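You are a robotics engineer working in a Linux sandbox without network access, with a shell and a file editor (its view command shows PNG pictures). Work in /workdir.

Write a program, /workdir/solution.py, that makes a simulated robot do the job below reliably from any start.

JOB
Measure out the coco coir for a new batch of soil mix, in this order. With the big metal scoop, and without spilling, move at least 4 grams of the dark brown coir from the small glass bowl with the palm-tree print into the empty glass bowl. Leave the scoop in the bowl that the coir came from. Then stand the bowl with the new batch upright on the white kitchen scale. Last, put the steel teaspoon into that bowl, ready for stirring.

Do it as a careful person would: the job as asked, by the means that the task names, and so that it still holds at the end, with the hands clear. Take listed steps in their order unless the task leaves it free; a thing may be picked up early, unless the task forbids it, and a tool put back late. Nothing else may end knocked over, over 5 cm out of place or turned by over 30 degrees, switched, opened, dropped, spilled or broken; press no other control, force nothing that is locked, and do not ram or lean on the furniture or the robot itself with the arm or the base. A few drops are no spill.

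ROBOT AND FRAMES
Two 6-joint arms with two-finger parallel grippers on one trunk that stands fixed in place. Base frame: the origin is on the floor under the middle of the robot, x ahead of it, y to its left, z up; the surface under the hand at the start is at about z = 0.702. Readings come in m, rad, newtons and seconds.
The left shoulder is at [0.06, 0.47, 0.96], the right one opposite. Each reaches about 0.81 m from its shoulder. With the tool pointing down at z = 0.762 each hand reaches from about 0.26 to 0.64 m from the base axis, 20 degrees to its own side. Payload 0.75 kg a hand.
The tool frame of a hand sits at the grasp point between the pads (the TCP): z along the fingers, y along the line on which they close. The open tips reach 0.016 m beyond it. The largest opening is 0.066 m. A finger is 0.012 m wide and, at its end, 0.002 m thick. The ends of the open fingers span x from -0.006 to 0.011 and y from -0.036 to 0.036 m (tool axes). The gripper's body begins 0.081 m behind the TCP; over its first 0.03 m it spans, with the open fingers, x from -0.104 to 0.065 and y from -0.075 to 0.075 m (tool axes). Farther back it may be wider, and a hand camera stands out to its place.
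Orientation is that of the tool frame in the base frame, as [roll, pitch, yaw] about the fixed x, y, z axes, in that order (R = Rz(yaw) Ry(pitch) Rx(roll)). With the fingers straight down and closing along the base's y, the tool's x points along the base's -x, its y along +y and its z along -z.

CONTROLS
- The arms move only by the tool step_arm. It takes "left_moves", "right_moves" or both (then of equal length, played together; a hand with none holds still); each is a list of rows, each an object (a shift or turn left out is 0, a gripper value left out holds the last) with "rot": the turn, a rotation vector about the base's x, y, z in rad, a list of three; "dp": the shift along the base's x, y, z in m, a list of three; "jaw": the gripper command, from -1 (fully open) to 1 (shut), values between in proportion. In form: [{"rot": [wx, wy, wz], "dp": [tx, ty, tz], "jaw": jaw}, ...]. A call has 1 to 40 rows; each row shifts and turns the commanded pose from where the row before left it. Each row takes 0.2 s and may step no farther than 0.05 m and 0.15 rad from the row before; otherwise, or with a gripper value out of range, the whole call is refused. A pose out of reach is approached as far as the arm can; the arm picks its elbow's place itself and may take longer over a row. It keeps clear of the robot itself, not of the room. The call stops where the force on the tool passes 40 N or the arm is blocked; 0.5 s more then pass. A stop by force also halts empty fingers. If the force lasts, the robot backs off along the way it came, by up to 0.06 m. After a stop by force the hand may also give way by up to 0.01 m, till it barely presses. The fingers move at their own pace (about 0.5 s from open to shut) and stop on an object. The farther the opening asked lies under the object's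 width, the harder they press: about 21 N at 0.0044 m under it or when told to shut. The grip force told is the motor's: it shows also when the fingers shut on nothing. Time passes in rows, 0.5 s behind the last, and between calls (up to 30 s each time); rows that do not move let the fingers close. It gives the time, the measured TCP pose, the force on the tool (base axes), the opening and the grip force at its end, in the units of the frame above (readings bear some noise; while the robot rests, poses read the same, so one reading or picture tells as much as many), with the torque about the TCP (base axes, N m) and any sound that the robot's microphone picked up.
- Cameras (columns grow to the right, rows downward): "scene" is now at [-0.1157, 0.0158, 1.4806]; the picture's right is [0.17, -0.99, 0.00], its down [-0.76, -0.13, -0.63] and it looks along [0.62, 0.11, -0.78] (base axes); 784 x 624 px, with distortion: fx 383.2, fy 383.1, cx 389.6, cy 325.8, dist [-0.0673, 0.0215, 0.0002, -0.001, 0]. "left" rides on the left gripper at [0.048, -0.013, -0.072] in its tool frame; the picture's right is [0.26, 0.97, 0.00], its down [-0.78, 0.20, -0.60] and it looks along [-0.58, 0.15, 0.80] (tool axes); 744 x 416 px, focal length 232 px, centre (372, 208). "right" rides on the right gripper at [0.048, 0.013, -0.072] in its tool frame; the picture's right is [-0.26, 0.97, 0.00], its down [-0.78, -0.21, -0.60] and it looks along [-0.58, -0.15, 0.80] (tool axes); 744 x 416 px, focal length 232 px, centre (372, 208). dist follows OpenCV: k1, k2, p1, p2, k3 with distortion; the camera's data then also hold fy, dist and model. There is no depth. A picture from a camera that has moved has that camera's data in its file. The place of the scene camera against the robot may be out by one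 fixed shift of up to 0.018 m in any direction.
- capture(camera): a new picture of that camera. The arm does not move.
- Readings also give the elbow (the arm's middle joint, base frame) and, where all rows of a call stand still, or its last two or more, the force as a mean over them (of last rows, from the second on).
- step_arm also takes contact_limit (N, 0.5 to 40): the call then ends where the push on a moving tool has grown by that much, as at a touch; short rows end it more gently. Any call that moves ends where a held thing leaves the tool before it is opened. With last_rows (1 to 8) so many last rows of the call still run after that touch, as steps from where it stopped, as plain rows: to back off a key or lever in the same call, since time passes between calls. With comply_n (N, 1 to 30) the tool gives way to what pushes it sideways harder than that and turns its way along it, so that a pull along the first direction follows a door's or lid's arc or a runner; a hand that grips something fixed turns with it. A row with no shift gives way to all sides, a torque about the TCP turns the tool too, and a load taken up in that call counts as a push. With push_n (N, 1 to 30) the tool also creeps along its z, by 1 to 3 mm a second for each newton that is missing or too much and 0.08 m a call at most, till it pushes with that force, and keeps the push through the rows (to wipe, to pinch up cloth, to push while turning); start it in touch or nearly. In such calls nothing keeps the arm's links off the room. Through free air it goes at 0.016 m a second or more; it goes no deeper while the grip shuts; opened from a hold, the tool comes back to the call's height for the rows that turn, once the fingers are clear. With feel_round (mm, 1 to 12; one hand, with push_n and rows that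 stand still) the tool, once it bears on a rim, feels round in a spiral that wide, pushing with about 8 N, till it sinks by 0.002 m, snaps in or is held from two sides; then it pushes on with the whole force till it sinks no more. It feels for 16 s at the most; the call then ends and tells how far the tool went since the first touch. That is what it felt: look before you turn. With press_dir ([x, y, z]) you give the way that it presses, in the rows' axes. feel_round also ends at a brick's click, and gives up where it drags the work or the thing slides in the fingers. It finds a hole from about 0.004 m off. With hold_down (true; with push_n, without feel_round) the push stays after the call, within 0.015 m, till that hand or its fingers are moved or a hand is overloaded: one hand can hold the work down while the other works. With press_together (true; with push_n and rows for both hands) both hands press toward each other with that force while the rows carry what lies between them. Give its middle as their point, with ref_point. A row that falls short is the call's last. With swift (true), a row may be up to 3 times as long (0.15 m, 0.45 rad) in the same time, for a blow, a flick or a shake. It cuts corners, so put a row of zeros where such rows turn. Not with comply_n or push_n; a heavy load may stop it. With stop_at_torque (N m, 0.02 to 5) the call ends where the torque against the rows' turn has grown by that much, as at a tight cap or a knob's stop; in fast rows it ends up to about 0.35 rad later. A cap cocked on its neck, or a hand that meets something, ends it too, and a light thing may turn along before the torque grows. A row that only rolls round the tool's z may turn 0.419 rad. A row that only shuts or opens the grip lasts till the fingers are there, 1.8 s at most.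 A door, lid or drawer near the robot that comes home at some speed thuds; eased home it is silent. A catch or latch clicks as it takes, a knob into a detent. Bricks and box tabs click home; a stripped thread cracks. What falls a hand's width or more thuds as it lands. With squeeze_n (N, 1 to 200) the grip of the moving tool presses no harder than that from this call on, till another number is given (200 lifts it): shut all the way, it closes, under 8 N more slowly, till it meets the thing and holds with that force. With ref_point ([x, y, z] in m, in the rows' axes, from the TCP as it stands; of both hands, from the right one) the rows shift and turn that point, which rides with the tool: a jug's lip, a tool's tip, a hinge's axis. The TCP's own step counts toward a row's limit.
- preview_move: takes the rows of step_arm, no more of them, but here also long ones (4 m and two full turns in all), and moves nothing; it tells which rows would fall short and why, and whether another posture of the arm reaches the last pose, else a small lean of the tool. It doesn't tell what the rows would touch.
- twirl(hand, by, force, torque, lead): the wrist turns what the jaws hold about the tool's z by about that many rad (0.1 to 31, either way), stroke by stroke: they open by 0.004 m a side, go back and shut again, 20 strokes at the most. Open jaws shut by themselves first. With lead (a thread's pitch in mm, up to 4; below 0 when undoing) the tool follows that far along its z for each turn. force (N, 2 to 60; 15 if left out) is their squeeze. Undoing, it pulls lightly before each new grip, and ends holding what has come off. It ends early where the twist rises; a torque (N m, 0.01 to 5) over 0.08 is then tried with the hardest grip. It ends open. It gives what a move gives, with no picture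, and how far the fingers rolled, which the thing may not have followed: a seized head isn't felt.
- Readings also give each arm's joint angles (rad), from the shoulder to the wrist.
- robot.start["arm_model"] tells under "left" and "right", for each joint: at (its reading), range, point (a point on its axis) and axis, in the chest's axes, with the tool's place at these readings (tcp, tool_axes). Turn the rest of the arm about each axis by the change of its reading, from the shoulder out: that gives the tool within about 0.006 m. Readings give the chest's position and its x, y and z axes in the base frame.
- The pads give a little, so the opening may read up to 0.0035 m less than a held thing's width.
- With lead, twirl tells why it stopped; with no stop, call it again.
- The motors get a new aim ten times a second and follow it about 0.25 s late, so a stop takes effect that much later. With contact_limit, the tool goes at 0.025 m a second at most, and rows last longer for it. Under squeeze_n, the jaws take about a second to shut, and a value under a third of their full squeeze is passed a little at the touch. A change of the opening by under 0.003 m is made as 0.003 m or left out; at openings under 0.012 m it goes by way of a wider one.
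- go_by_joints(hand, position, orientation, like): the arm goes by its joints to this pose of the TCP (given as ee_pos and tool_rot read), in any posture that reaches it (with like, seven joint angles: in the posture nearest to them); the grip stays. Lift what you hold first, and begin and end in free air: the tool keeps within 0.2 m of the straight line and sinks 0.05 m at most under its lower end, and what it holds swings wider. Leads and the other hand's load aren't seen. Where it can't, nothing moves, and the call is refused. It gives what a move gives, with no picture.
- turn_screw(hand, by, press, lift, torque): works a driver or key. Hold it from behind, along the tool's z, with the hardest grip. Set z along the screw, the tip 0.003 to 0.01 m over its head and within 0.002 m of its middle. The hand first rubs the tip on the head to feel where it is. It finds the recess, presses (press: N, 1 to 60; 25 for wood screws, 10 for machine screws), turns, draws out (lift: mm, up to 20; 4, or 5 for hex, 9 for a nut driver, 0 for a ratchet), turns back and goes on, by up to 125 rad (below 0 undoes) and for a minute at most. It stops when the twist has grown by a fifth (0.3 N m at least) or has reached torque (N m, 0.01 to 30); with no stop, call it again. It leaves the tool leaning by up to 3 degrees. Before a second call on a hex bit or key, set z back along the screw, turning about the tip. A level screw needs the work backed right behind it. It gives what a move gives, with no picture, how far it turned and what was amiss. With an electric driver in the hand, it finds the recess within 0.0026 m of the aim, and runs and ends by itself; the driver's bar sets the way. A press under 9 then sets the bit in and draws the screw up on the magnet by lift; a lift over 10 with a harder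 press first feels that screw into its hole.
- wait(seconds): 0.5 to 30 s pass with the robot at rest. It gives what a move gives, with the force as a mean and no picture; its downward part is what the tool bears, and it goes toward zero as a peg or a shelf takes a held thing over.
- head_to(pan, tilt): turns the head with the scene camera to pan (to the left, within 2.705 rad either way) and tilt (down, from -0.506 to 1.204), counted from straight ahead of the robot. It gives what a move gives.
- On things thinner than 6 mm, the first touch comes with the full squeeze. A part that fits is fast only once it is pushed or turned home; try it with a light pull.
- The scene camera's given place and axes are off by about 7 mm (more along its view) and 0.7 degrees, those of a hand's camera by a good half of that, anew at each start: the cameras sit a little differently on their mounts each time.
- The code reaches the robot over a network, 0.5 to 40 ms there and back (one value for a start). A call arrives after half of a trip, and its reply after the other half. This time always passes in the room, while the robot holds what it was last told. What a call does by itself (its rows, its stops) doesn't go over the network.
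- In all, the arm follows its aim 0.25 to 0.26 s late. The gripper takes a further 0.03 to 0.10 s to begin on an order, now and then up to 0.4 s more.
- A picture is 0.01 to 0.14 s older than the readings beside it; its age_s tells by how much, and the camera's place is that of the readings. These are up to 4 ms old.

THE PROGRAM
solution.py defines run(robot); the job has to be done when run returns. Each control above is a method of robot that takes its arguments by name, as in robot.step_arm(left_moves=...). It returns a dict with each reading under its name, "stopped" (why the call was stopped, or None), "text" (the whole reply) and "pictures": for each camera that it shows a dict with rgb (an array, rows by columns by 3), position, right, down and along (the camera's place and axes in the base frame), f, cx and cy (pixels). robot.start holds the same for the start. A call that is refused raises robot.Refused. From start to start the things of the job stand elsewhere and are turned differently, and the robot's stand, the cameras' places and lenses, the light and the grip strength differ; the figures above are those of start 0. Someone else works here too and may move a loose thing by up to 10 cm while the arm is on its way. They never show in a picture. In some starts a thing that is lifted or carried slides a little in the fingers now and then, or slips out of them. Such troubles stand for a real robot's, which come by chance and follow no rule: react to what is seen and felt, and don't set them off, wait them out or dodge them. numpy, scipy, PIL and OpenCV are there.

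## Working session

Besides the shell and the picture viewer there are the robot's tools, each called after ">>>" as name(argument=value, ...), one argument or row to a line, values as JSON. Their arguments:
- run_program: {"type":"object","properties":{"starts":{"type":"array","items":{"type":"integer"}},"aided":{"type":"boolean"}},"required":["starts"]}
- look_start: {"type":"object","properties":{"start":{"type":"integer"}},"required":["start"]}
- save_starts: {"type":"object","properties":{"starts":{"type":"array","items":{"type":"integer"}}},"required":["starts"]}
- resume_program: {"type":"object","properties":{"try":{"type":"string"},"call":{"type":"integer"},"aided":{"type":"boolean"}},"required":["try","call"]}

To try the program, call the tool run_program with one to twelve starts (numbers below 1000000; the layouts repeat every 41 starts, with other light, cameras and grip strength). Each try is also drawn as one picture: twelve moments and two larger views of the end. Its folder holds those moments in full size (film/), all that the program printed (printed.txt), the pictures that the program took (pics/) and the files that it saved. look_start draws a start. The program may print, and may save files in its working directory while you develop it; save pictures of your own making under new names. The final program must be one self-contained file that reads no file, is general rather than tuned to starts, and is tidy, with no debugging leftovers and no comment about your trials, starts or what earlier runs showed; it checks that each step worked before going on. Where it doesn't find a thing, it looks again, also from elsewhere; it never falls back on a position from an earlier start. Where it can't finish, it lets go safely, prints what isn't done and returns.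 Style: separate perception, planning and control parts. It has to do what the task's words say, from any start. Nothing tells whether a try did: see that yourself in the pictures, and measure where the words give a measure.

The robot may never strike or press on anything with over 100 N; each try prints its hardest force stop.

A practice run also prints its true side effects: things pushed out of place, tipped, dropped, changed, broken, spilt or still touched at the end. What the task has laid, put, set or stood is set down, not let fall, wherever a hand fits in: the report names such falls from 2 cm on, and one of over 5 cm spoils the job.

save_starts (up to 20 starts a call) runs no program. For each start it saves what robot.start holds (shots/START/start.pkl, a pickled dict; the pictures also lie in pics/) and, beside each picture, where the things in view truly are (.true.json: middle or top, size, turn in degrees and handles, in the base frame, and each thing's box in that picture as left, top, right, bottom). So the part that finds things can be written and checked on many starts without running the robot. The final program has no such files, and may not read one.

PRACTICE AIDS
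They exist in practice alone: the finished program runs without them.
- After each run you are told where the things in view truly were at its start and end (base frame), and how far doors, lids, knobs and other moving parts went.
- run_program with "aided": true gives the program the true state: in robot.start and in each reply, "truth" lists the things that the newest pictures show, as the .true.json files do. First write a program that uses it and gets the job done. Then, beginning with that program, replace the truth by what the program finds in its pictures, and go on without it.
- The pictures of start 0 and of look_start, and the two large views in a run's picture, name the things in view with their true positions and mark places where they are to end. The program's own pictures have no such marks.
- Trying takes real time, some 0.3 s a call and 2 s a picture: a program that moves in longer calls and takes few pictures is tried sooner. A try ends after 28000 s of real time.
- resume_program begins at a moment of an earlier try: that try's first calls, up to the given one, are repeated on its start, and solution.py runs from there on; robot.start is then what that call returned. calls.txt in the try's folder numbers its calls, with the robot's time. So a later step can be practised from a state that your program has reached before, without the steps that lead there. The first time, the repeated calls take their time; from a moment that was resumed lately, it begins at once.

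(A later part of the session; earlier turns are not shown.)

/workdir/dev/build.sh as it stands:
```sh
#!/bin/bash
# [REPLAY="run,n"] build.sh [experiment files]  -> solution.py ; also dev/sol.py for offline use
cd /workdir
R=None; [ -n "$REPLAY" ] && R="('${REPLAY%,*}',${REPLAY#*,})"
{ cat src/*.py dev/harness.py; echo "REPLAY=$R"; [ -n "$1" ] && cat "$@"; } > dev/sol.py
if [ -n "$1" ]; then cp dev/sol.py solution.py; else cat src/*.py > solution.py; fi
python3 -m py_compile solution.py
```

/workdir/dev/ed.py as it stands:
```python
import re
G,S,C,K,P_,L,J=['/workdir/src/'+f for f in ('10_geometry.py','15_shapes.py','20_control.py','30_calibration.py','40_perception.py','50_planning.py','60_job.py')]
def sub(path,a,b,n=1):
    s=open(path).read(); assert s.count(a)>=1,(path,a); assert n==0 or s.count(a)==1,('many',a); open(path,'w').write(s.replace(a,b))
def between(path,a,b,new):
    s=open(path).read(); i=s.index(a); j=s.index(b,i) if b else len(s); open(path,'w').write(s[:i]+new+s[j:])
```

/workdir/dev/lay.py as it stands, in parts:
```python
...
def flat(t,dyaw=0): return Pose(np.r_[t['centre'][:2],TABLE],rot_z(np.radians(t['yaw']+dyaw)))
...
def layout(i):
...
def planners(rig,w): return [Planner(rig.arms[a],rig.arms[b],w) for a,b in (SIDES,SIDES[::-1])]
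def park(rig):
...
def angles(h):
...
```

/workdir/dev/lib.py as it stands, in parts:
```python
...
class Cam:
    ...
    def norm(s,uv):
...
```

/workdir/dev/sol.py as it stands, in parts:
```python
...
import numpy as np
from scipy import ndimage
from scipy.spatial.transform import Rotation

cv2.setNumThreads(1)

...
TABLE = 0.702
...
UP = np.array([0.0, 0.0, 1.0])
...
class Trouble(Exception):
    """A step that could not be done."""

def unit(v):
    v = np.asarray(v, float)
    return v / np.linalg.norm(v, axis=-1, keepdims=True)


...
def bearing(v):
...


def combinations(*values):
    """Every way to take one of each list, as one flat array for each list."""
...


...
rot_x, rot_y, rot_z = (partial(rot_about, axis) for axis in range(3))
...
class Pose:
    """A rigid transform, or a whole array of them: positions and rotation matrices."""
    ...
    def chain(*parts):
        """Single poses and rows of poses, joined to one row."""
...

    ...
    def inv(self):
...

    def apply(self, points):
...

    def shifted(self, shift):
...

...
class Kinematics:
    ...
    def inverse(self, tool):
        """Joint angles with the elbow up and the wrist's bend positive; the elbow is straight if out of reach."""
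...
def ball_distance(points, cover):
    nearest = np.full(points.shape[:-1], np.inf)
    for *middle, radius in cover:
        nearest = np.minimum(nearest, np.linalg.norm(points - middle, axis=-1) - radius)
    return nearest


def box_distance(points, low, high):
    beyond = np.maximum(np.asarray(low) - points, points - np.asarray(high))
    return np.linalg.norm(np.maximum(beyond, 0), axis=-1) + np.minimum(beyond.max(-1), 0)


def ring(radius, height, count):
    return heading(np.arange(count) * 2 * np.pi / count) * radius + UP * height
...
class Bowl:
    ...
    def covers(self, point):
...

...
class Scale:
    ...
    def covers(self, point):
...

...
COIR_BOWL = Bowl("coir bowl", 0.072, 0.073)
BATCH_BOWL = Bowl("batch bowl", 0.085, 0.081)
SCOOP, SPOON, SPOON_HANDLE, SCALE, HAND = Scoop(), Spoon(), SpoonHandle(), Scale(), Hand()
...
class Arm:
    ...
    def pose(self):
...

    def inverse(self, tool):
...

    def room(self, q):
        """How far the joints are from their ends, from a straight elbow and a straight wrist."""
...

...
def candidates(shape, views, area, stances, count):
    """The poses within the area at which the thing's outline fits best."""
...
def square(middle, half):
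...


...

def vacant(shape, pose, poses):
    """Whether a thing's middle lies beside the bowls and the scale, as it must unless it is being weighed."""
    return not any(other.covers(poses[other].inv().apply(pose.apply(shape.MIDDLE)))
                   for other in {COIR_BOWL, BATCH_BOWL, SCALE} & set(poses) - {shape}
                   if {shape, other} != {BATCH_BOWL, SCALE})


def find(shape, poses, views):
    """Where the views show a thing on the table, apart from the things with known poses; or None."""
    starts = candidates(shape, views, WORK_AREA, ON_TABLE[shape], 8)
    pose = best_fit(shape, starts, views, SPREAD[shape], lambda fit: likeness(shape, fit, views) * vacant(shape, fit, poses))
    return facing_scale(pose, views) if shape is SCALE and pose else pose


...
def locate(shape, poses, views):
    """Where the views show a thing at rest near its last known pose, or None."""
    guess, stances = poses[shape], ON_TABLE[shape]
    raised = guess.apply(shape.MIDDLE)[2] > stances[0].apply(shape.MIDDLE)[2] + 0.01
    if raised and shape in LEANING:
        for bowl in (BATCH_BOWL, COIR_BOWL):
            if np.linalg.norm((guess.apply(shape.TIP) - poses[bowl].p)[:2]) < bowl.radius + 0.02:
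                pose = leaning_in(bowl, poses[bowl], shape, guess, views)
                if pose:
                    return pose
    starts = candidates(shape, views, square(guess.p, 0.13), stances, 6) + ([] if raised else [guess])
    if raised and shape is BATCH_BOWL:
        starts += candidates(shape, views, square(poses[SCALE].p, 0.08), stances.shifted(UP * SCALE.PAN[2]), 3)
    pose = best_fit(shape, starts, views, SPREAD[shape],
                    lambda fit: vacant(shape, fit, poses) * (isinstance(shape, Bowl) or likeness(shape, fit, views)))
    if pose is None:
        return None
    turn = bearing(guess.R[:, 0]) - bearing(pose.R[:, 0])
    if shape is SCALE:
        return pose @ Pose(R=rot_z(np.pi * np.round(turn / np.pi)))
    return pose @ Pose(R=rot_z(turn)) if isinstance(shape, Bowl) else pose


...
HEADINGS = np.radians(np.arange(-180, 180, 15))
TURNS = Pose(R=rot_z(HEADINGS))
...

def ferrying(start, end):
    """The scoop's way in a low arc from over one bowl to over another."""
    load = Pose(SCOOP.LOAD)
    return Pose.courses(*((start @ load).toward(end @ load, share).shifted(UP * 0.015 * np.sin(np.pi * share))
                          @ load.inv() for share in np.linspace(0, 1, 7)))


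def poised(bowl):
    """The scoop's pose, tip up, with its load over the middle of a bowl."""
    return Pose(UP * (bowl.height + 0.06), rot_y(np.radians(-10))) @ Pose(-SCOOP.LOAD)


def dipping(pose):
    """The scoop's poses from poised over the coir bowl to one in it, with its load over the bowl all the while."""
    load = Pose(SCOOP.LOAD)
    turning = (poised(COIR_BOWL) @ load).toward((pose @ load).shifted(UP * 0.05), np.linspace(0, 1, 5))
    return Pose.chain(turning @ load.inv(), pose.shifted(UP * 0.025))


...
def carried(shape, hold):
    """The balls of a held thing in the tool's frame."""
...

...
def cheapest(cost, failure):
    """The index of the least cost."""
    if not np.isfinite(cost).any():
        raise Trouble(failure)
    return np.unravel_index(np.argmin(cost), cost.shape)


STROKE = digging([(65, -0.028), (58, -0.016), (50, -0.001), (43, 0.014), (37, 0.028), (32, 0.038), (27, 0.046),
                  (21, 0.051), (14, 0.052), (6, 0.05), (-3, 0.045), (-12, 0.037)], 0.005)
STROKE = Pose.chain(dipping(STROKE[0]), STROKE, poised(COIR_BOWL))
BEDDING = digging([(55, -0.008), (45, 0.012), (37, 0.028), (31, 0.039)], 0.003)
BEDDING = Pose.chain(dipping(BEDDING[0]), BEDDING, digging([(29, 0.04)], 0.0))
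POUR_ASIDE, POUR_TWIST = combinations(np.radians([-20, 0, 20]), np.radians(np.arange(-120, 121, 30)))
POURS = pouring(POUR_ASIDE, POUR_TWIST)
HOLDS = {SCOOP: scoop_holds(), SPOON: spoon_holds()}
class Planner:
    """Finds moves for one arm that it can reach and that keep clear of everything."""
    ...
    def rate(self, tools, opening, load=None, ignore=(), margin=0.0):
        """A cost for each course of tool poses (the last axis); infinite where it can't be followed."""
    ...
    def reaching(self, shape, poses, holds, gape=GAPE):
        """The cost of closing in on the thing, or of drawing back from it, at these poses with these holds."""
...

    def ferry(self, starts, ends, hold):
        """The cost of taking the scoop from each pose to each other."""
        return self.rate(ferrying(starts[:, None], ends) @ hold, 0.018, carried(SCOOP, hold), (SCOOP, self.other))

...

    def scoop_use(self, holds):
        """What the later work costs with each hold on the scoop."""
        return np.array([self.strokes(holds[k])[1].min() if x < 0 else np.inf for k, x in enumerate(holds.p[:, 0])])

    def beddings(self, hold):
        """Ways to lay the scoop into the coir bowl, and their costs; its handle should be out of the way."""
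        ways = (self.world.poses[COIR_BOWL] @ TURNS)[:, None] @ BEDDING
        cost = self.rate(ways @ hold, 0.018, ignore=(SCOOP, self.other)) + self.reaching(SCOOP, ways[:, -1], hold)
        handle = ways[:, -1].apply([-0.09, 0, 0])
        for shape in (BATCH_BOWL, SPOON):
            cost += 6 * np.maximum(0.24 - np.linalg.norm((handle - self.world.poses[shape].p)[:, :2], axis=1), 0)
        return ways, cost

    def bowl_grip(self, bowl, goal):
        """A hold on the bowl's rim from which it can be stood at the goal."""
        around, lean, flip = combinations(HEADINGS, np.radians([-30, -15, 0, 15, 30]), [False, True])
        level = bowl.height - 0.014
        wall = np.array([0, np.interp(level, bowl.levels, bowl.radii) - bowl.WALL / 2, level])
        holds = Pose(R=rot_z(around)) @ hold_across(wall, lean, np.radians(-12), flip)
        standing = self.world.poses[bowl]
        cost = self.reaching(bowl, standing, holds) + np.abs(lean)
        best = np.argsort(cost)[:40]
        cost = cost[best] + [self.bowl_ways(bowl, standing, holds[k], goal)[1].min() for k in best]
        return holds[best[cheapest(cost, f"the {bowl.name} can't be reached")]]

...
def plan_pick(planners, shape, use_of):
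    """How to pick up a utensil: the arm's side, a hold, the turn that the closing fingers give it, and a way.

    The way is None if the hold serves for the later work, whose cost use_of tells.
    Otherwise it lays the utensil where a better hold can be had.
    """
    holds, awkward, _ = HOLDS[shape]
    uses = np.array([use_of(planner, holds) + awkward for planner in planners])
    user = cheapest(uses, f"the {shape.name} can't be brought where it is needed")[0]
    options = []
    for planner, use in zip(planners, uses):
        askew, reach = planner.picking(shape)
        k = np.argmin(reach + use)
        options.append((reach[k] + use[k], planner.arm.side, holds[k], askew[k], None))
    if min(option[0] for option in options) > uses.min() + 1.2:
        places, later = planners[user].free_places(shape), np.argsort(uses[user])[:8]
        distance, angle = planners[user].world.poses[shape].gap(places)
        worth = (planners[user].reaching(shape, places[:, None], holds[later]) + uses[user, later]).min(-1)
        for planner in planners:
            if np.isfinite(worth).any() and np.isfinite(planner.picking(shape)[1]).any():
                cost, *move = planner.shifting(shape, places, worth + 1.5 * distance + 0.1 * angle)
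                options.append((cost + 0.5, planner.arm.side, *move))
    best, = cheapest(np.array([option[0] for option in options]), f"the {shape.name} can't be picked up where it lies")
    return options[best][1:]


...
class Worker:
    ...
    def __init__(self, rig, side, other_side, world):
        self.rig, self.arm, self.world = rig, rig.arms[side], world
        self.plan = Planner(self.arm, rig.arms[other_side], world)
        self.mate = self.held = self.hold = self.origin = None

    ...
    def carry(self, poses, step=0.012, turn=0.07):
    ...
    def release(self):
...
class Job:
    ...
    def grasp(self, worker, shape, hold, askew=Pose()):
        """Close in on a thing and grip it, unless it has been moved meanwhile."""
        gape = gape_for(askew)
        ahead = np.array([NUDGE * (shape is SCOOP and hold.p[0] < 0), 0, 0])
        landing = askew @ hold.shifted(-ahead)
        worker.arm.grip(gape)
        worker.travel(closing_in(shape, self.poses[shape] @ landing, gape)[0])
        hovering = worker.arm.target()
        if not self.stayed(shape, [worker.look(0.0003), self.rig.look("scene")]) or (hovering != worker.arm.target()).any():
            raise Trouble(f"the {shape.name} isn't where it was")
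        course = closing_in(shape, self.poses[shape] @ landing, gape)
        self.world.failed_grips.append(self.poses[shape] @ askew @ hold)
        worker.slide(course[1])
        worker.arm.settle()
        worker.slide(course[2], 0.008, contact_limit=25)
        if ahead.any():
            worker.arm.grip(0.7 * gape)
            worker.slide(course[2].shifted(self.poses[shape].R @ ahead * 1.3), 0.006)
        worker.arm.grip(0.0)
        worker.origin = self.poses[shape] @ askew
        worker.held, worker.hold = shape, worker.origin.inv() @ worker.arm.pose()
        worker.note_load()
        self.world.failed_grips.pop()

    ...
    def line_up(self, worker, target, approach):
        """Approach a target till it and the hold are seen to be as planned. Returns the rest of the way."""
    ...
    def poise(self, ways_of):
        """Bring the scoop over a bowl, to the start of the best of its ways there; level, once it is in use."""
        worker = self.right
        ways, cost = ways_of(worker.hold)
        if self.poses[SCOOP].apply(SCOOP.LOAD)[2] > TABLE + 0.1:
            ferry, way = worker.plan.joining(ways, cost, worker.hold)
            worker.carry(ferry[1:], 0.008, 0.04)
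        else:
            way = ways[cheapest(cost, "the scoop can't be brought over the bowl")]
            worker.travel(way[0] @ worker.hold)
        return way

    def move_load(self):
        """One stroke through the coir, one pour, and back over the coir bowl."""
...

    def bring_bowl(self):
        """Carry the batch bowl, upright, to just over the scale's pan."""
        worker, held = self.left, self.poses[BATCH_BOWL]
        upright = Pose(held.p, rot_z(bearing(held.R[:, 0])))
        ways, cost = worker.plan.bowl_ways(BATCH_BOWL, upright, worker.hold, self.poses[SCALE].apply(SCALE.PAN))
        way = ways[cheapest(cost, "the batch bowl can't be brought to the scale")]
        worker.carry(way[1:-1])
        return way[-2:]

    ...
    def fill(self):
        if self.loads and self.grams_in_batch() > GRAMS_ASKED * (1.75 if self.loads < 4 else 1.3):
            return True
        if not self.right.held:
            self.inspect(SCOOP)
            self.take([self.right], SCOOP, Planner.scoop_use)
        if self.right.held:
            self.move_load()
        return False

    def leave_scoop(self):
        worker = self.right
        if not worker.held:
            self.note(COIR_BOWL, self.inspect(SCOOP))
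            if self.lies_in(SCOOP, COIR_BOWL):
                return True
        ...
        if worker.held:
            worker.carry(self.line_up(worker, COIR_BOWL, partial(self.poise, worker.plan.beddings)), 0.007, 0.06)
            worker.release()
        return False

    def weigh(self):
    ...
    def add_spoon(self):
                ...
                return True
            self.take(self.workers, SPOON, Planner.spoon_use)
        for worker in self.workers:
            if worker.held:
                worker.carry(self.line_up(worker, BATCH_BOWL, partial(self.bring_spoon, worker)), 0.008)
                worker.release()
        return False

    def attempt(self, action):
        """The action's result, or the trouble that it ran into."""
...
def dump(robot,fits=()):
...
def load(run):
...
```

```bash
cd /workdir/dev; export OMP_NUM_THREADS=1 OPENBLAS_NUM_THREADS=1; cat > e2.py <<'E'
from ed import *
sub(G,'''from scipy import ndimage
''','''from scipy import ndimage
from scipy.sparse.csgraph import dijkstra
from scipy.spatial.distance import cdist
''')
between(L,'def ferrying(start, end):','def poised(bowl):','')
sub(L,'''def dipping(pose):''','''def ferry_stops(poses):
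    """Poses of the scoop, about level, with its load over the line between the bowls; and how awkward each is."""
    first, last = (poses[bowl].p + poised(bowl).apply(SCOOP.LOAD) for bowl in (COIR_BOWL, BATCH_BOWL))
    share, rise, pitch, roll, yaw = combinations(np.linspace(0, 1, 5), [0.0, 0.035], np.radians([-10, 0]),
                                                 np.radians([-14, 0, 14]), HEADINGS)
    stops = Pose(first + np.outer(share, last - first) + np.outer(rise, UP), rot_z(yaw) @ rot_y(pitch) @ rot_x(roll))
    return stops @ Pose(-SCOOP.LOAD), 0.3 * (pitch == 0) + 2 * np.abs(roll) + 2 * rise


def dipping(pose):''')
between(L,'    def ferry(self, starts','    def scoop_use(','''    def ferries(self, starts, ends, hold):
        """The cost of taking the level scoop from each start to each end, and a function that gives such a way."""
        stops, cost = ferry_stops(self.world.poses)
        cost += self.rate(stops[:, None] @ hold, 0.018, carried(SCOOP, hold), (SCOOP, self.other))
        poses, first = Pose.chain(starts, ends, stops[np.isfinite(cost)]), starts.shape[0]
        cost = np.r_[np.zeros(first + ends.shape[0]), cost[np.isfinite(cost)]]
        marks = np.c_[self.arm.inverse(poses @ hold) / 0.45, poses.apply(SCOOP.LOAD) / 0.06]
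        widest = cdist(marks, marks, "chebyshev")
        linked = widest < 1
        linked[:first] = widest[:first] < np.clip(1.3 * widest[:first, first:].min(1, keepdims=True), 1, 3)
        links = linked * (0.005 + cdist(marks, marks)) * (0.05 + 0.1 * (cost + cost[:, None]))
        total, before = dijkstra(links, indices=range(first), return_predecessors=True)

        def way(start, end):
            visited = [first + end]
            while visited[0] != start:
                visited.insert(0, before[start, visited[0]])
            return poses[visited]

        return total[:, first:first + ends.shape[0]], way

    def joining(self, ways, cost, hold):
        """The best of these ways of the scoop, from where it is now: the ferry to its start, and the way."""
        cheapest(cost, "the scoop can't be used as it is held")
        ways, cost = ways[np.isfinite(cost)], cost[np.isfinite(cost)]
        fares, ferry = self.ferries(self.world.poses[SCOOP][None], ways[:, 0], hold)
        best, = cheapest(cost + fares[0], "the scoop can't be brought there")
        return ferry(0, best), ways[best]

    def pours(self, hold):
        """The best pour into the batch bowl for each heading, beginning poised over it, and their costs."""
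        headings = self.world.poses[BATCH_BOWL] @ TURNS
        cost = self.rate(headings[:, None, None] @ POURS[:, ::2] @ hold, 0.018, ignore=(SCOOP, self.other))
        cost += 0.4 * np.abs(POUR_ASIDE)
        return headings[:, None] @ POURS[cost.argmin(1)], cost.min(1)

    def strokes(self, hold):
        """Strokes through the coir, and their costs with the pour that follows."""
        strokes = (self.world.poses[COIR_BOWL] @ TURNS)[:, None] @ STROKE
        cost = self.rate(strokes[:, ::2] @ hold, 0.018, ignore=(SCOOP, self.other))
        able = np.isfinite(cost)
        if able.any():
            pours, pour_cost = self.pours(hold)
            best = np.argsort(pour_cost)[:10]
            cost[able] += (self.ferries(strokes[able, -1], pours[best, 0], hold)[0] + pour_cost[best]).min(1)
        return strokes, cost

''')
E
python3 e2.py; ./build.sh dev/truth.py dev/trace.py; cat lay.py; cat > t2.py <<'E'
from lay import *
import time,pickle
out={}
for i in (map(int,sys.argv[1:]) if sys.argv[1:] else range(41)):
    rig,w,T=layout(i); park(rig); R,L=planners(rig,w); t0=time.time()
    if 'teaspoon' in T: w.poses[SPOON]=flat(T['teaspoon'])
    for n in range(3):
        side,hold,sk,way=plan_pick([R],SCOOP,Planner.scoop_use)
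        if way is None: break
        w.poses[SCOOP]=way[-1]
    msg=f"{i:2d} n{n} {angles(hold)} {time.time()-t0:.0f}s "; out[i]=(hold.p,hold.R)
    for droop,roll in ((0,0),(10,0),(20,0),(30,0),(10,12),(10,-12),(-10,0)):
        h=Pose(hold.p)@Pose(R=rot_x(np.radians(roll))@rot_y(np.radians(-droop)))@Pose(R=hold.R)
        st,c=R.strokes(h); b=R.beddings(h)[1].min(); p=R.pours(h)[1].min(); msg+=f"| {c.min():4.1f} p{p:4.1f} b{b:4.1f}"
    print(msg,flush=True)
pickle.dump(out,open('holds.pkl','wb'))
E
timeout 570 python3 t2.py 0 1 2 3 4 5 6 7 8 9 10 11 12 13 14 15
```

```text
import sys,json,pickle; sys.path.insert(0,'/workdir/dev')
from sol import *
class Cyl:
    def __init__(s,r,h): s.r=r; s.h=h
    def distance(s,p):
        a=np.hypot(p[...,0],p[...,1])-s.r; b=p[...,2]-s.h
        return np.hypot(np.maximum(a,0),np.maximum(b,0))+np.minimum(np.maximum(a,b),0)
def truth(i):
    T={}
    for c in ['scene','left','right']:
        for t in json.load(open(f'/workdir/shots/{i}/pics/000_{c}.true.json'))['things']: T.setdefault(t['name'],t)
    return T
def flat(t,dyaw=0): return Pose(np.r_[t['centre'][:2],TABLE],rot_z(np.radians(t['yaw']+dyaw)))
class FakeRobot:
    def __init__(s,i): s.start=pickle.load(open(f'/workdir/shots/{i}/start.pkl','rb'))
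def layout(i):
    T=truth(i); rig=Rig(FakeRobot(i)); w=World()
    if not all(n in T for n in('flour scoop','small palm-print bowl','medium palm-print bowl','kitchen scale')): return None
    w.poses[COIR_BOWL]=flat(T['small palm-print bowl'],90); w.poses[BATCH_BOWL]=flat(T['medium palm-print bowl'],90)
    w.poses[SCALE]=flat(T['kitchen scale'],90); w.poses[SCOOP]=flat(T['flour scoop'],180)@Pose([-0.02,0,0.022])
    w.poses[Cyl(0.048,0.085)]=w.poses[COIR_BOWL].shifted([0.035,-0.2,0]); w.poses[Cyl(0.14,0.226)]=w.poses[COIR_BOWL].shifted([0.23,-0.15,0])
    w.poses[Cyl(0.072,0.073)]=w.poses[BATCH_BOWL].shifted([0.24,0.245,0]); w.poses[Cyl(0.114,0.113)]=w.poses[BATCH_BOWL].shifted([0.43,-0.055,0])
    return rig,w,T
def planners(rig,w): return [Planner(rig.arms[a],rig.arms[b],w) for a,b in (SIDES,SIDES[::-1])]
def park(rig):
    r=dict(rig.reading)
    for s,a in rig.arms.items():
        t=a.kin.forward(PARKED); r[s+'_ee_pos']=t.p; r[s+'_tool_rot']=Rotation.from_matrix(t.R).as_euler('xyz')
    rig.reading=r
    for a in rig.arms.values(): a.anchor()
def angles(h):
    z=h.R[:,2]; return f"lean {np.degrees(np.arcsin(z[0])):3.0f} roll {np.degrees(np.arctan2(z[1],-z[2])):3.0f} flip {int(h.R[0,0]<0)}"
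 0 n1 lean  10 roll  15 flip 0 4s |  0.8 p 0.2 b 0.9|  1.4 p 0.3 b 1.0|  inf p 0.2 b 1.4|  inf p 0.3 b 0.9|  1.9 p 0.3 b 1.3|  1.6 p 0.2 b 1.2|  1.7 p 0.6 b 1.4
 1 n0 lean  10 roll  15 flip 0 3s |  0.7 p 0.2 b 1.3|  0.9 p 0.2 b 1.1|  1.7 p 0.1 b 0.6|  1.0 p 0.2 b 0.3|  1.4 p 0.1 b 2.1|  1.1 p 0.2 b 0.2|  1.0 p 0.4 b 1.7
 2 n0 lean  10 roll  15 flip 0 3s |  0.7 p 0.2 b 0.8|  1.4 p 0.2 b 0.7|  1.6 p 0.1 b 0.5|  1.1 p 0.2 b 0.3|  2.2 p 0.1 b 1.5|  1.2 p 0.2 b 0.2|  1.0 p 0.4 b 1.1
 3 n0 lean  10 roll  15 flip 0 2s |  0.8 p 0.2 b 1.1|  1.5 p 0.2 b 0.9|  inf p 0.2 b 0.8|  inf p 0.2 b 0.6|  2.0 p 0.3 b 1.1|  1.4 p 0.2 b 1.5|  1.4 p 0.6 b 1.4
 4 n1 lean  20 roll   0 flip 1 6s |  0.8 p 0.2 b 0.2|  1.3 p 0.2 b 0.2|  1.4 p 0.2 b 0.2|  1.5 p 0.2 b 0.3|  1.4 p 0.2 b 0.2|  1.1 p 0.3 b 0.2|  1.5 p 0.5 b 0.6
 5 n1 lean  10 roll  15 flip 0 7s |  0.7 p 0.2 b 0.9|  1.4 p 0.1 b 1.0|  1.8 p 0.1 b 0.7|  1.3 p 0.2 b 0.4|  2.2 p 0.1 b 1.8|  1.2 p 0.2 b 0.2|  1.1 p 0.5 b 1.2
 6 n0 lean  10 roll  15 flip 0 2s |  0.7 p 0.2 b 0.8|  1.4 p 0.1 b 1.0|  inf p 0.2 b 0.9|  1.7 p 0.2 b 0.6|  2.0 p 0.2 b 1.4|  1.3 p 0.2 b 0.5|  1.1 p 0.5 b 1.4
 7 n0 lean  20 roll  15 flip 1 2s |  0.8 p 0.2 b 0.9|  1.2 p 0.2 b 0.8|  1.6 p 0.1 b 0.3|  1.8 p 0.2 b 0.2|  1.4 p 0.2 b 0.4|  1.4 p 0.2 b 0.9|  1.2 p 0.6 b 1.1
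 8 n0 lean   0 roll  15 flip 0 3s |  1.1 p 0.5 b 1.4|  0.8 p 0.2 b 1.2|  1.5 p 0.5 b 1.0|  1.5 p 0.3 b 0.7|  inf p 0.6 b 2.3|  0.8 p 0.2 b 0.3|  1.8 p 1.2 b 1.8
 9 n1 lean  10 roll  15 flip 0 5s |  0.8 p 0.2 b 1.1|  1.5 p 0.2 b 0.9|  inf p 0.2 b 0.8|  inf p 0.2 b 0.6|  2.0 p 0.3 b 1.1|  1.4 p 0.2 b 1.5|  1.4 p 0.6 b 1.4
10 n0 lean  10 roll  15 flip 0 4s |  0.8 p 0.2 b 1.2|  1.5 p 0.8 b 0.9|  1.3 p 0.3 b 0.6|  1.2 p 0.2 b 0.3|  2.6 p 0.7 b 4.2|  1.0 p 0.4 b 0.1|  1.2 p 0.4 b 1.4
11 n0 lean  10 roll -15 flip 0 3s |  1.3 p 0.2 b 0.3|  1.3 p 0.2 b 0.2|  2.7 p 0.2 b 0.3|  2.0 p 0.4 b 1.0|  0.7 p 0.2 b 0.2|  2.1 p 0.2 b 1.3|  inf p 0.5 b 0.2
12 n1 lean  10 roll  15 flip 0 4s |  0.8 p 0.2 b 0.9|  1.4 p 0.3 b 1.0|  inf p 0.2 b 1.4|  inf p 0.3 b 0.9|  1.9 p 0.3 b 1.3|  1.6 p 0.2 b 1.2|  1.7 p 0.6 b 1.4
13 n0 lean  20 roll   0 flip 1 3s |  0.8 p 0.2 b 0.2|  1.3 p 0.4 b 0.2|  1.2 p 0.3 b 0.2|  1.5 p 0.2 b 0.5|  0.9 p 0.2 b 0.2|  1.3 p 0.6 b 0.2|  1.2 p 0.6 b 0.2
14 n1 lean  20 roll   0 flip 0 7s |  0.7 p 0.2 b 0.1|  1.2 p 0.2 b 0.2|  1.6 p 0.2 b 0.2|  1.1 p 0.3 b 0.2|  1.0 p 0.2 b 0.4|  0.9 p 0.2 b 0.2|  0.7 p 0.1 b 0.2
15 n0 lean  10 roll  30 flip 0 0s |  1.7 p 0.6 b 1.3|  2.7 p 1.6 b 1.1|  inf p inf b 1.1|  inf p inf b 1.2|  inf p inf b 2.4|  inf p 0.4 b 2.4|  1.7 p 0.8 b 1.6
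```

```bash
cd /workdir/dev; export OMP_NUM_THREADS=1 OPENBLAS_NUM_THREADS=1; cat > t3.py <<'E'
from lay import *
H=pickle.load(open('holds.pkl','rb'))
for i in (0,6):
    rig,w,T=layout(i); park(rig); R,L=planners(rig,w); hold=Pose(*H[i]); print(w.poses[COIR_BOWL].p,w.poses[BATCH_BOWL].p)
    for droop in (0,20):
        h=Pose(hold.p)@Pose(R=rot_y(np.radians(-droop)))@Pose(R=hold.R); print(i,angles(h))
        strokes=(w.poses[COIR_BOWL]@TURNS)[:,None]@STROKE
        c=R.rate(strokes[:,::2]@h,0.018,ignore=(SCOOP,R.other)); q=R.arm.inverse(strokes@h)
        for k in range(24):
            if R.arm.room(q[k]).min()>-0.15: print('  ',int(np.degrees(bearing(strokes[k,0].R[:,0]))),c[k].round(1),'room',R.arm.room(q[k]).min().round(2),'qmin',q[k].min(0).round(2),'qmax',q[k].max(0).round(2),'step',np.abs(np.diff(q[k,::2],axis=0)).max().round(2))
        p,pc=R.pours(h); print('  pours',[(int(np.degrees(bearing(p[k,0].R[:,0]))),round(pc[k],1)) for k in range(24) if np.isfinite(pc[k])])
E
python3 t3.py
```

```text
[ 0.46  -0.07   0.702] [0.37  0.1   0.702]
0 lean  10 roll  15 flip 0
   -59 inf room -0.03 qmin [ 0.65  0.67  0.52 -0.47  0.75 -2.05] qmax [ 1.11  1.16  1.4   1.23  1.46 -0.91] step 0.95
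   -45 0.3 room 0.32 qmin [ 0.62  0.68  1.07 -0.51  0.83 -2.09] qmax [ 1.13  0.9   1.3   1.1   1.22 -1.  ] step 0.78
   -29 0.7 room 0.3 qmin [ 0.61  0.62  1.07 -0.56  0.77 -2.14] qmax [ 1.13  0.92  1.42  0.98  1.48 -1.15] step 0.88
   -14 1.4 room 0.19 qmin [ 0.61  0.53  0.83 -0.58  0.59 -2.29] qmax [ 1.09  1.03  1.66  0.9   1.75 -1.36] step 0.91
   0 inf room -0.08 qmin [ 0.62  0.46  0.47 -0.49  0.38 -2.5 ] qmax [ 1.02  1.2   1.85  0.85  2.06 -1.71] step 0.94
  pours [(-14, np.float64(0.7)), (0, np.float64(0.5)), (14, np.float64(0.2)), (29, np.float64(0.5)), (59, np.float64(1.6)), (75, np.float64(1.8)), (90, np.float64(1.0)), (105, np.float64(1.8))]
0 lean  29 roll  17 flip 0
   -45 0.9 room 0.16 qmin [ 0.71  0.65  0.89 -0.8   0.85 -1.89] qmax [ 1.23  1.06  1.29  0.74  1.36 -0.93] step 0.82
   -29 0.6 room 0.39 qmin [ 0.69  0.59  1.15 -0.94  0.78 -2.08] qmax [ 1.24  0.84  1.42  0.7   1.29 -0.88] step 0.84
   -14 1.2 room 0.39 qmin [ 0.68  0.49  1.04 -1.17  0.6  -2.25] qmax [ 1.22  0.83  1.71  0.65  1.5  -0.82] step 1.12
   0 inf room 0.24 qmin [ 0.67  0.39  0.9  -1.56  0.39 -2.48] qmax [ 1.15  0.9   1.97  0.58  1.7  -0.66] step 1.54
   14 inf room -0.01 qmin [ 0.68  0.32  0.72 -2.25  0.14 -2.76] qmax [ 1.02  0.98  2.15  0.5   1.91 -0.27] step 2.23
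   29 inf room -0.08 qmin [ 0.69  0.29  0.47  0.29  0.1  -3.13] qmax [0.83 1.09 2.24 2.97 2.13 3.09] step 6.17
  pours [(75, np.float64(0.3)), (90, np.float64(0.2)), (105, np.float64(0.4))]
[ 0.46  -0.12   0.702] [0.37  0.05  0.702]
6 lean  10 roll  15 flip 0
   -75 inf room -0.07 qmin [ 0.6   0.54  0.48 -0.46  0.56 -2.17] qmax [ 1.04  1.18  1.66  1.44  1.56 -0.72] step 1.2
   -59 0.4 room 0.3 qmin [ 0.56  0.56  1.03 -0.5   0.69 -2.17] qmax [ 1.07  0.92  1.56  1.25  1.21 -0.83] step 0.93
   -45 0.3 room 0.47 qmin [ 0.54  0.55  1.37 -0.56  0.74 -2.2 ] qmax [ 1.09  0.76  1.5   1.09  1.25 -0.95] step 0.86
   -29 0.6 room 0.39 qmin [ 0.53  0.5   1.26 -0.62  0.66 -2.26] qmax [ 1.08  0.83  1.65  0.96  1.49 -1.1 ] step 0.96
   -14 1.0 room 0.3 qmin [ 0.54  0.42  1.07 -0.66  0.48 -2.4 ] qmax [ 1.03  0.92  1.87  0.85  1.73 -1.31] step 0.97
   0 1.4 room 0.13 qmin [ 0.55  0.36  0.86 -0.56  0.28 -2.61] qmax [ 0.95  1.02  2.03  0.75  1.97 -1.7 ] step 0.81
   14 inf room -0.02 qmin [ 0.58  0.31  0.59  0.12  0.18 -2.88] qmax [ 0.82  1.15  2.12  0.66  2.22 -2.45] step 0.99
  pours [(-29, np.float64(0.8)), (-14, np.float64(0.2)), (0, np.float64(0.3)), (14, np.float64(0.2)), (29, np.float64(0.3)), (59, np.float64(1.5)), (75, np.float64(1.0)), (90, np.float64(0.7)), (105, np.float64(0.8)), (119, np.float64(1.5))]
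6 lean  29 roll  17 flip 0
   -59 1.1 room 0.09 qmin [ 0.66  0.53  0.73 -0.74  0.74 -1.82] qmax [ 1.16  1.13  1.52  0.79  1.54 -0.82] step 0.9
   -45 0.4 room 0.34 qmin [ 0.63  0.52  1.26 -0.85  0.75 -2.02] qmax [ 1.2   0.89  1.5   0.77  1.21 -0.8 ] step 0.84
   -29 0.7 room 0.51 qmin [ 0.61  0.46  1.35 -1.03  0.67 -2.2 ] qmax [ 1.21  0.71  1.65  0.71  1.27 -0.76] step 0.93
   -14 inf room 0.35 qmin [ 0.6   0.38  1.25 -1.32  0.5  -2.37] qmax [ 1.18  0.73  1.92  0.64  1.46 -0.67] step 1.28
   0 inf room 0.15 qmin [ 0.6   0.29  1.14 -1.8   0.3  -2.59] qmax [ 1.09  0.78  2.16  0.55  1.65 -0.44] step 1.8
   14 inf room -0.04 qmin [ 0.6   0.22  1.02 -2.58  0.11 -2.88] qmax [ 0.93  0.84  2.31  0.45  1.81 -0.01] step 2.67
   29 inf room -0.08 qmin [ 0.62  0.21  0.88  0.29  0.18 -3.12] qmax [0.71 0.91 2.37 2.78 1.97 3.14] step 6.21
   45 inf room -0.08 qmin [ 0.49  0.25  0.74  0.19  0.4  -3.14] qmax [0.63 0.97 2.31 2.   2.1  3.14] step 6.26
   59 inf room 0.01 qmin [0.34 0.33 0.6  0.03 0.63 1.12] qmax [0.66 1.03 2.14 1.45 2.19 2.89] step 1.25
   75 inf room -0.08 qmin [ 0.26  0.45  0.47 -0.15  0.87  1.22] qmax [0.68 1.09 1.9  1.1  2.24 2.61] step 1.04
   105 inf room -0.15 qmin [ 0.24  0.75  0.4  -0.45  1.36  1.24] qmax [0.74 1.11 1.22 0.72 2.13 2.1 ] step 0.67
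   119 inf room -0.03 qmin [ 0.28  0.91  0.52 -0.54  1.57  1.25] qmax [0.76 1.17 0.85 0.62 1.97 1.9 ] step 0.58
  pours [(75, np.float64(0.2)), (90, np.float64(0.2)), (105, np.float64(0.2)), (119, np.float64(0.9))]
```

```bash
cd /workdir/dev; export OMP_NUM_THREADS=1 OPENBLAS_NUM_THREADS=1; cat > e3.py <<'E'
from ed import *
sub(G,'''def unit(v):''','''class NoWay(Trouble):
    """A step for which no move can be planned."""


def unit(v):''')
sub(L,'        raise Trouble(failure)','        raise NoWay(failure)')
sub(L,'keepdims=True), 1, 3)','keepdims=True), 1, 4)')
sub(L,'''        return nearest


def hold_across(''','''        return nearest

    def scoop_over_bowls(self):
        """Whether the scoop's load is in or over one of the bowls, or between them."""
        line = np.linspace(self.poses[COIR_BOWL].p, self.poses[BATCH_BOWL].p, 5)
        return np.linalg.norm((line - self.poses[SCOOP].apply(SCOOP.LOAD))[:, :2], axis=1).min() < 0.07


def hold_across(''')
between(L,'    def beddings(self, hold):','    def bowl_grip(','''    def beddings(self, hold, next_hold=None):
        """Ways to lay the scoop into the coir bowl, and their costs: to be taken anew, or else with its handle out of the way."""
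        ways = (self.world.poses[COIR_BOWL] @ TURNS)[:, None] @ BEDDING
        cost = self.rate(ways @ hold, 0.018, ignore=(SCOOP, self.other)) + self.reaching(SCOOP, ways[:, -1], hold)
        if next_hold:
            return ways, cost + 3 * np.minimum(self.strokes(next_hold)[1], 3)
        handle = ways[:, -1].apply([-0.09, 0, 0])
        for shape in (BATCH_BOWL, SPOON):
            cost += 6 * np.maximum(0.24 - np.linalg.norm((handle - self.world.poses[shape].p)[:, :2], axis=1), 0)
        return ways, cost

''')
sub(L,'''    holds, awkward, _ = HOLDS[shape]
    uses = np.array''','''    holds, awkward, _ = HOLDS[shape]
    patience = 5.0 if shape is SCOOP and planners[0].world.scoop_over_bowls() else 1.2
    uses = np.array''')
sub(L,'> uses.min() + 1.2:','> uses.min() + patience:')
sub(J,'''        if self.poses[SCOOP].apply(SCOOP.LOAD)[2] > TABLE + 0.1:
''','''        if self.world.scoop_over_bowls():
''')
sub(J,'''to the start of the best of its ways there; level, once it is in use."""''','''to the start of the best of its ways there; between the bowls it is kept level."""''')
sub(J,'''    def bring_bowl(self):''','''    def lay_scoop(self, next_hold=None):
        """Lay the held scoop into the coir bowl."""
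        worker = self.right
        beddings = partial(worker.plan.beddings, next_hold=next_hold)
        worker.carry(self.line_up(worker, COIR_BOWL, partial(self.poise, beddings)), 0.007, 0.06)
        worker.release()

    def bring_bowl(self):''')
sub(J,'''        if self.right.held:
            self.move_load()
        return False
''','''        if self.right.held:
            try:
                self.move_load()
            except NoWay:
                self.lay_scoop(self.right.meant_hold)
        return False
''')
sub(J,'''            worker.carry(self.line_up(worker, COIR_BOWL, partial(self.poise, worker.plan.beddings)), 0.007, 0.06)
            worker.release()
        return False
''','''            self.lay_scoop()
        return False
''')
sub(J,'self.mate = self.held = self.hold = self.origin = None','self.mate = self.held = self.hold = self.meant_hold = self.origin = None')
sub(J,'''        worker.held, worker.hold = shape, worker.origin.inv() @ worker.arm.pose()
''','''        worker.held, worker.hold, worker.meant_hold = shape, worker.origin.inv() @ worker.arm.pose(), hold
''')
sub(J,'''        for worker in self.workers:
            if worker.held:
                self.attempt(worker.put_back)
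''','''        if self.right.held is SCOOP and self.world.scoop_over_bowls():
            self.attempt(self.lay_scoop)
        for worker in self.workers:
            if worker.held:
                self.attempt(worker.put_back)
''')
between(P_,'def vacant(shape, pose, poses):','def find(','''def vacant(shape, pose, poses):
    """Whether a thing's middle lies beside the bowls and the scale, as it must unless it is being weighed."""
    others = {COIR_BOWL, BATCH_BOWL, SCALE} & set(poses) - {shape}
    if shape is SCALE or shape is BATCH_BOWL and pose.p[2] > TABLE + SCALE.PAN[2] / 2:
        others -= {BATCH_BOWL, SCALE}
    return not any(other.covers(poses[other].inv().apply(pose.apply(shape.MIDDLE))) for other in others)


''')
sub(P_,'''        starts += candidates(shape, views, square(poses[SCALE].p, 0.08), stances.shifted(UP * SCALE.PAN[2]), 3)
''','''        starts += candidates(shape, views, square(poses[SCALE].p, 0.08), stances.shifted(UP * SCALE.PAN[2]), 3)
        starts.append(Pose([*guess.p[:2], TABLE + SCALE.PAN[2]]))
''')
E
python3 e3.py; ./build.sh dev/truth.py dev/trace.py; cd /tmp; timeout 500 python3 /workdir/dev/dry.py 2 2>&1 | tail -30
```

```text
[107 v30 t142] grams_in_batch
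   grams 9
g=9.0 [111 v32 t145] leave_scoop
[113 v32 t148] check_hold coir bowl
   held scoop open 0.01 F [-1.  0.  0.] hold [-16   5   0] ypr[  -9  -29 -162] ([0.274, -0.307, 0.723], 0)
[126 v36 t168] release
[128 v36 t169] leave_scoop
[128 v36 t169] inspect scoop
[136 v39 t173] weigh
[136 v39 t173] inspect batch bowl
[143 v42 t176] grasp batch bowl
   -> left open 0.01 planned [21 78 67] ypr[ 165    0 -168] err [ 3.018 -3.821  3.876]
[155 v44 t187] check_hold scale
   held batch bowl open 0.01 F [ 0. -1.  0.] hold [24 74 71] ypr[ 165    1 -167] ([0.391, -0.001, 0.742], 0)
[166 v48 t204] check_hold scale
   held batch bowl open 0.01 F [ 0. -1.  0.] hold [24 74 71] ypr[ 165    1 -167] ([0.391, -0.001, 0.742], 0)
[179 v52 t216] release
[181 v52 t217] weigh
[181 v52 t217] inspect batch bowl
[189 v55 t219] add_spoon
[189 v55 t219] inspect teaspoon
[196 v58 t223] take teaspoon
[196 v58 t223] grasp teaspoon
   -> left open 0.01 planned [-11   0  18] ypr[  0 -15 180] err [ 2.053  1.591 -0.361]
[207 v60 t229] check_hold batch bowl
   held teaspoon open 0.01 F [ 0. -1.  0.] hold [-9  2 18] ypr[   0  -15 -180] ([0.53, 0.1, 0.709], 0)
[220 v64 t242] release
[222 v64 t244] add_spoon
[222 v64 t244] inspect teaspoon
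ok
```

>>> run_program(
  starts=[2,3,4,5,6,8],
  aided=true,
)

```text
start 2: the program ran to its end; ended at 600 s after 297 calls; force stops 0; side effects: none; picture: runs/021_start2/film.png
truly, at the start (base frame, m): flour scoop middle [0.274, -0.307, 0.723], turned -84.0 degrees; small palm-print bowl middle [0.477, -0.197, 0.738], turned 114.0 degrees; medium palm-print bowl middle [0.391, -0.001, 0.742], turned 178.0 degrees; kitchen scale pan top [0.388, 0.19, 0.72], turned -90.0 degrees; teaspoon middle [0.53, 0.1, 0.709], turned -90.0 degrees; kitchen scale tare button middle [0.284, 0.135, 0.721], slid to -0.0 (shut 0.0, open 0.002); kitchen scale middle [0.37, 0.19, 0.711], turned -90.0 degrees; small nursery pot middle [0.545, -0.37, 0.744], turned -90.0 degrees; small flamingo bowl middle [0.66, 0.245, 0.738], turned -35.0 degrees; potted climbing plant middle [0.74, -0.32, 0.815], turned -90.0 degrees
truly, at the end (base frame, m): flour scoop middle [0.428, -0.187, 0.789], turned 168.0 degrees; small palm-print bowl middle [0.477, -0.197, 0.738], turned 114.0 degrees; medium palm-print bowl middle [0.387, 0.186, 0.76], turned 176.0 degrees; kitchen scale pan top [0.388, 0.19, 0.72], turned -90.0 degrees; teaspoon middle [0.378, 0.197, 0.758], turned -48.0 degrees; wooden spoon middle [0.3, -0.65, 0.71], turned -90.0 degrees; small nursery pot middle [0.545, -0.37, 0.744], turned -90.0 degrees; plain glass tumbler middle [0.565, 0.375, 0.745], turned -20.0 degrees
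truly, parts that move: kitchen scale tare button slides from 0 (shut) to 2 (open) mm: -0 at the start, -0 to -0 on the way, -0 at the end; left table drawer slides from 0 (shut) to 300 (open) mm: 0 at the start, 0 to 0 on the way, 0 at the end
g=8.5

start 3: the program ran to its end; ended at 701 s after 338 calls; force stops 0; side effects: none; picture: runs/021_start3/film.png
truly, at the start (base frame, m): flour scoop middle [0.33, -0.227, 0.723], turned -124.0 degrees; small palm-print bowl middle [0.51, -0.12, 0.738], turned -90.0 degrees; medium palm-print bowl middle [0.42, 0.05, 0.742], turned -90.0 degrees; kitchen scale pan top [0.388, 0.24, 0.72], turned -90.0 degrees; teaspoon middle [0.606, 0.088, 0.709], turned 127.0 degrees; kitchen scale tare button middle [0.284, 0.185, 0.721], slid to -0.0 (shut 0.0, open 0.002); kitchen scale middle [0.37, 0.24, 0.711], turned -90.0 degrees; small nursery pot middle [0.545, -0.32, 0.744], turned -90.0 degrees
truly, at the end (base frame, m): flour scoop middle [0.472, -0.084, 0.789], turned 136.0 degrees; small palm-print bowl middle [0.51, -0.12, 0.738], turned -90.0 degrees; medium palm-print bowl middle [0.39, 0.238, 0.76], turned -94.0 degrees; kitchen scale pan top [0.388, 0.24, 0.72], turned -90.0 degrees; teaspoon middle [0.378, 0.227, 0.76], turned 13.0 degrees; wooden spoon middle [0.3, -0.6, 0.71], turned -90.0 degrees; plain glass tumbler middle [0.565, 0.425, 0.745], turned -20.0 degrees; small nursery pot middle [0.545, -0.32, 0.744], turned -90.0 degrees; measuring jug middle [0.55, -0.75, 0.774], turned -70.0 degrees
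truly, parts that move: kitchen scale tare button slides from 0 (shut) to 2 (open) mm: -0 at the start, -0 to -0 on the way, -0 at the end; left table drawer slides from 0 (shut) to 300 (open) mm: 0 at the start, 0 to 0 on the way, 0 at the end
g=7.0 g=6.9 g=7.5

start 4: the program did not end by itself; ended at 432 s after 219 calls; force stops 0; side effects: teaspoon is still touched; picture: runs/021_start4/film.png
truly, at the start (base frame, m): flour scoop middle [0.263, -0.176, 0.723], turned 87.0 degrees; small palm-print bowl middle [0.46, -0.152, 0.738], turned 120.0 degrees; medium palm-print bowl middle [0.381, 0.055, 0.742], turned -2.0 degrees; kitchen scale pan top [0.388, 0.24, 0.72], turned -90.0 degrees; teaspoon middle [0.588, 0.11, 0.709], turned -135.0 degrees; kitchen scale middle [0.37, 0.24, 0.711], turned -90.0 degrees; kitchen scale tare button middle [0.284, 0.185, 0.721], slid to -0.0 (shut 0.0, open 0.002); small nursery pot middle [0.545, -0.32, 0.744], turned -90.0 degrees; plain glass tumbler middle [0.565, 0.425, 0.745], turned -20.0 degrees; small flamingo bowl middle [0.66, 0.295, 0.738], turned -35.0 degrees
truly, at the end (base frame, m): flour scoop middle [0.41, -0.14, 0.789], turned 167.0 degrees; small palm-print bowl middle [0.46, -0.152, 0.738], turned 120.0 degrees; medium palm-print bowl middle [0.393, 0.238, 0.76], turned -1.0 degrees; kitchen scale pan top [0.388, 0.24, 0.72], turned -90.0 degrees; teaspoon middle [0.358, 0.241, 0.865], turned -14.0 degrees; kitchen scale middle [0.37, 0.24, 0.711], turned -90.0 degrees; kitchen scale tare button middle [0.284, 0.185, 0.721], slid to -0.0 (shut 0.0, open 0.002); plain glass tumbler middle [0.565, 0.425, 0.745], turned -20.0 degrees; small flamingo bowl middle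 [0.66, 0.295, 0.738], turned -35.0 degrees; wooden spoon middle [0.3, -0.6, 0.71], turned -90.0 degrees; palm-print tumbler middle [0.69, 0.435, 0.745], turned 0.0 degrees; measuring jug middle [0.55, -0.75, 0.774], turned -70.0 degrees; small nursery pot middle [0.545, -0.32, 0.744], turned -90.0 degrees
truly, parts that move: kitchen scale tare button slides from 0 (shut) to 2 (open) mm: -0 at the start, -0 to -0 on the way, -0 at the end; left table drawer slides from 0 (shut) to 300 (open) mm: 0 at the start, 0 to 0 on the way, 0 at the end
g=7.2

start 5: the program did not end by itself; ended at 326 s after 170 calls; force stops 0; side effects: spilled 12 ml or g; scoop is still touched; something was spilt; picture: runs/021_start5/film.png
truly, at the start (base frame, m): flour scoop middle [0.235, -0.21, 0.723], turned -124.0 degrees; small palm-print bowl middle [0.46, -0.17, 0.738], turned -90.0 degrees; medium palm-print bowl middle [0.37, 0.0, 0.742], turned -90.0 degrees; kitchen scale pan top [0.338, 0.19, 0.72], turned -90.0 degrees; teaspoon middle [0.578, 0.045, 0.709], turned 21.0 degrees; kitchen scale tare button middle [0.234, 0.135, 0.721], slid to -0.0 (shut 0.0, open 0.002); kitchen scale middle [0.32, 0.19, 0.711], turned -90.0 degrees; small nursery pot middle [0.495, -0.37, 0.744], turned -90.0 degrees
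truly, at the end (base frame, m): flour scoop middle [0.288, -0.021, 0.826], turned -164.0 degrees; small palm-print bowl middle [0.46, -0.17, 0.738], turned -90.0 degrees; medium palm-print bowl middle [0.37, 0.0, 0.742], turned -90.0 degrees; kitchen scale pan top [0.338, 0.19, 0.72], turned -90.0 degrees; teaspoon middle [0.578, 0.045, 0.709], turned 21.0 degrees; kitchen scale tare button middle [0.234, 0.135, 0.721], slid to -0.0 (shut 0.0, open 0.002); kitchen scale middle [0.32, 0.19, 0.711], turned -90.0 degrees; plain glass tumbler middle [0.515, 0.375, 0.745], turned -20.0 degrees; small nursery pot middle [0.495, -0.37, 0.744], turned -90.0 degrees
truly, parts that move: kitchen scale tare button slides from 0 (shut) to 2 (open) mm: -0 at the start, -0 to -0 on the way, -0 at the end

start 6: the program did not end by itself; ended at 532 s after 264 calls; force stops 0; side effects: none; picture: runs/021_start6/film.png
truly, at the start (base frame, m): flour scoop middle [0.319, -0.161, 0.723], turned 96.0 degrees; small palm-print bowl middle [0.46, -0.12, 0.738], turned -90.0 degrees; medium palm-print bowl middle [0.37, 0.05, 0.742], turned -90.0 degrees; kitchen scale pan top [0.338, 0.24, 0.72], turned -90.0 degrees; teaspoon middle [0.531, 0.095, 0.709], turned -58.0 degrees; kitchen scale middle [0.32, 0.24, 0.711], turned -90.0 degrees; small flamingo bowl middle [0.61, 0.295, 0.738], turned -35.0 degrees; small nursery pot middle [0.495, -0.32, 0.744], turned -90.0 degrees; plain glass tumbler middle [0.515, 0.425, 0.745], turned -20.0 degrees; potted climbing plant middle [0.69, -0.27, 0.815], turned -90.0 degrees
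truly, at the end (base frame, m): flour scoop middle [0.419, -0.094, 0.789], turned 150.0 degrees; small palm-print bowl middle [0.46, -0.12, 0.738], turned -90.0 degrees; medium palm-print bowl middle [0.338, 0.239, 0.76], turned -86.0 degrees; kitchen scale pan top [0.338, 0.24, 0.72], turned -90.0 degrees; teaspoon middle [0.333, 0.25, 0.76], turned -37.0 degrees; kitchen scale middle [0.32, 0.24, 0.711], turned -90.0 degrees; kitchen scale tare button middle [0.234, 0.185, 0.721], slid to -0.0 (shut 0.0, open 0.002); plain glass tumbler middle [0.515, 0.425, 0.745], turned -20.0 degrees; small flamingo bowl middle [0.61, 0.295, 0.738], turned -35.0 degrees; wooden spoon middle [0.25, -0.6, 0.71], turned -90.0 degrees; palm-print tumbler middle [0.64, 0.435, 0.745], turned 0.0 degrees; small nursery pot middle [0.495, -0.32, 0.744], turned -90.0 degrees; measuring jug middle [0.5, -0.75, 0.774], turned -70.0 degrees
truly, parts that move: kitchen scale tare button slides from 0 (shut) to 2 (open) mm: -0 at the start, -0 to -0 on the way, -0 at the end
g=5.1 g=7.8

start 8: the program ran to its end; ended at 905 s after 475 calls; force stops 0; side effects: spilled 8 ml or g; small pot was pushed out of place; coir bowl was pushed out of place; something was spilt; picture: runs/021_start8/film.png
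truly, at the start (base frame, m): flour scoop middle [0.27, -0.291, 0.723], turned -81.0 degrees; small palm-print bowl middle [0.41, -0.17, 0.738], turned -90.0 degrees; medium palm-print bowl middle [0.32, 0.0, 0.742], turned -90.0 degrees; kitchen scale pan top [0.288, 0.19, 0.72], turned -90.0 degrees; teaspoon middle [0.493, 0.012, 0.709], turned -23.0 degrees; small nursery pot middle [0.445, -0.37, 0.744], turned -90.0 degrees; kitchen scale tare button middle [0.184, 0.135, 0.721], slid to -0.0 (shut 0.0, open 0.002); kitchen scale middle [0.27, 0.19, 0.711], turned -90.0 degrees; potted climbing plant middle [0.64, -0.32, 0.815], turned -90.0 degrees
truly, at the end (base frame, m): flour scoop middle [0.252, -0.265, 0.723], turned -73.0 degrees; small palm-print bowl middle [0.486, -0.381, 0.738], turned -95.0 degrees; medium palm-print bowl middle [0.416, -0.246, 0.742], turned -95.0 degrees; kitchen scale pan top [0.288, 0.19, 0.72], turned -90.0 degrees; teaspoon middle [0.493, 0.012, 0.709], turned -23.0 degrees; small nursery pot middle [0.422, -0.477, 0.744], turned -114.0 degrees; plain glass tumbler middle [0.465, 0.375, 0.745], turned -20.0 degrees; wooden spoon middle [0.2, -0.65, 0.71], turned -90.0 degrees; measuring jug middle [0.45, -0.8, 0.774], turned -70.0 degrees; potted climbing plant middle [0.646, -0.321, 0.815], turned -77.0 degrees; palm-print tumbler middle [0.59, 0.385, 0.745], turned 0.0 degrees
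truly, parts that move: kitchen scale tare button slides from 0 (shut) to 2 (open) mm: -0 at the start, -0 to -0 on the way, -0 at the end
T: 151 the scoop can't be lined up with the coir bowl
T: 182 the batch bowl can't be found
T: 213 the batch bowl can't be found
T: 240 the batch bowl can't be found
T: 268 the batch bowl can't be found
T: 295 the batch bowl can't be found
T: 323 the batch bowl can't be found
T: 352 the batch bowl can't be found
T: 381 the batch bowl can't be found
T: 410 the batch bowl can't be found
T: 439 the batch bowl can't be found
T: 468 the batch bowl can't be found
Stopped, since the batch bowl can't be found. Not done: moving the coir into the empty bowl; leaving the scoop in the coir bowl; standing the batch on the scale; putting the teaspoon in.
```

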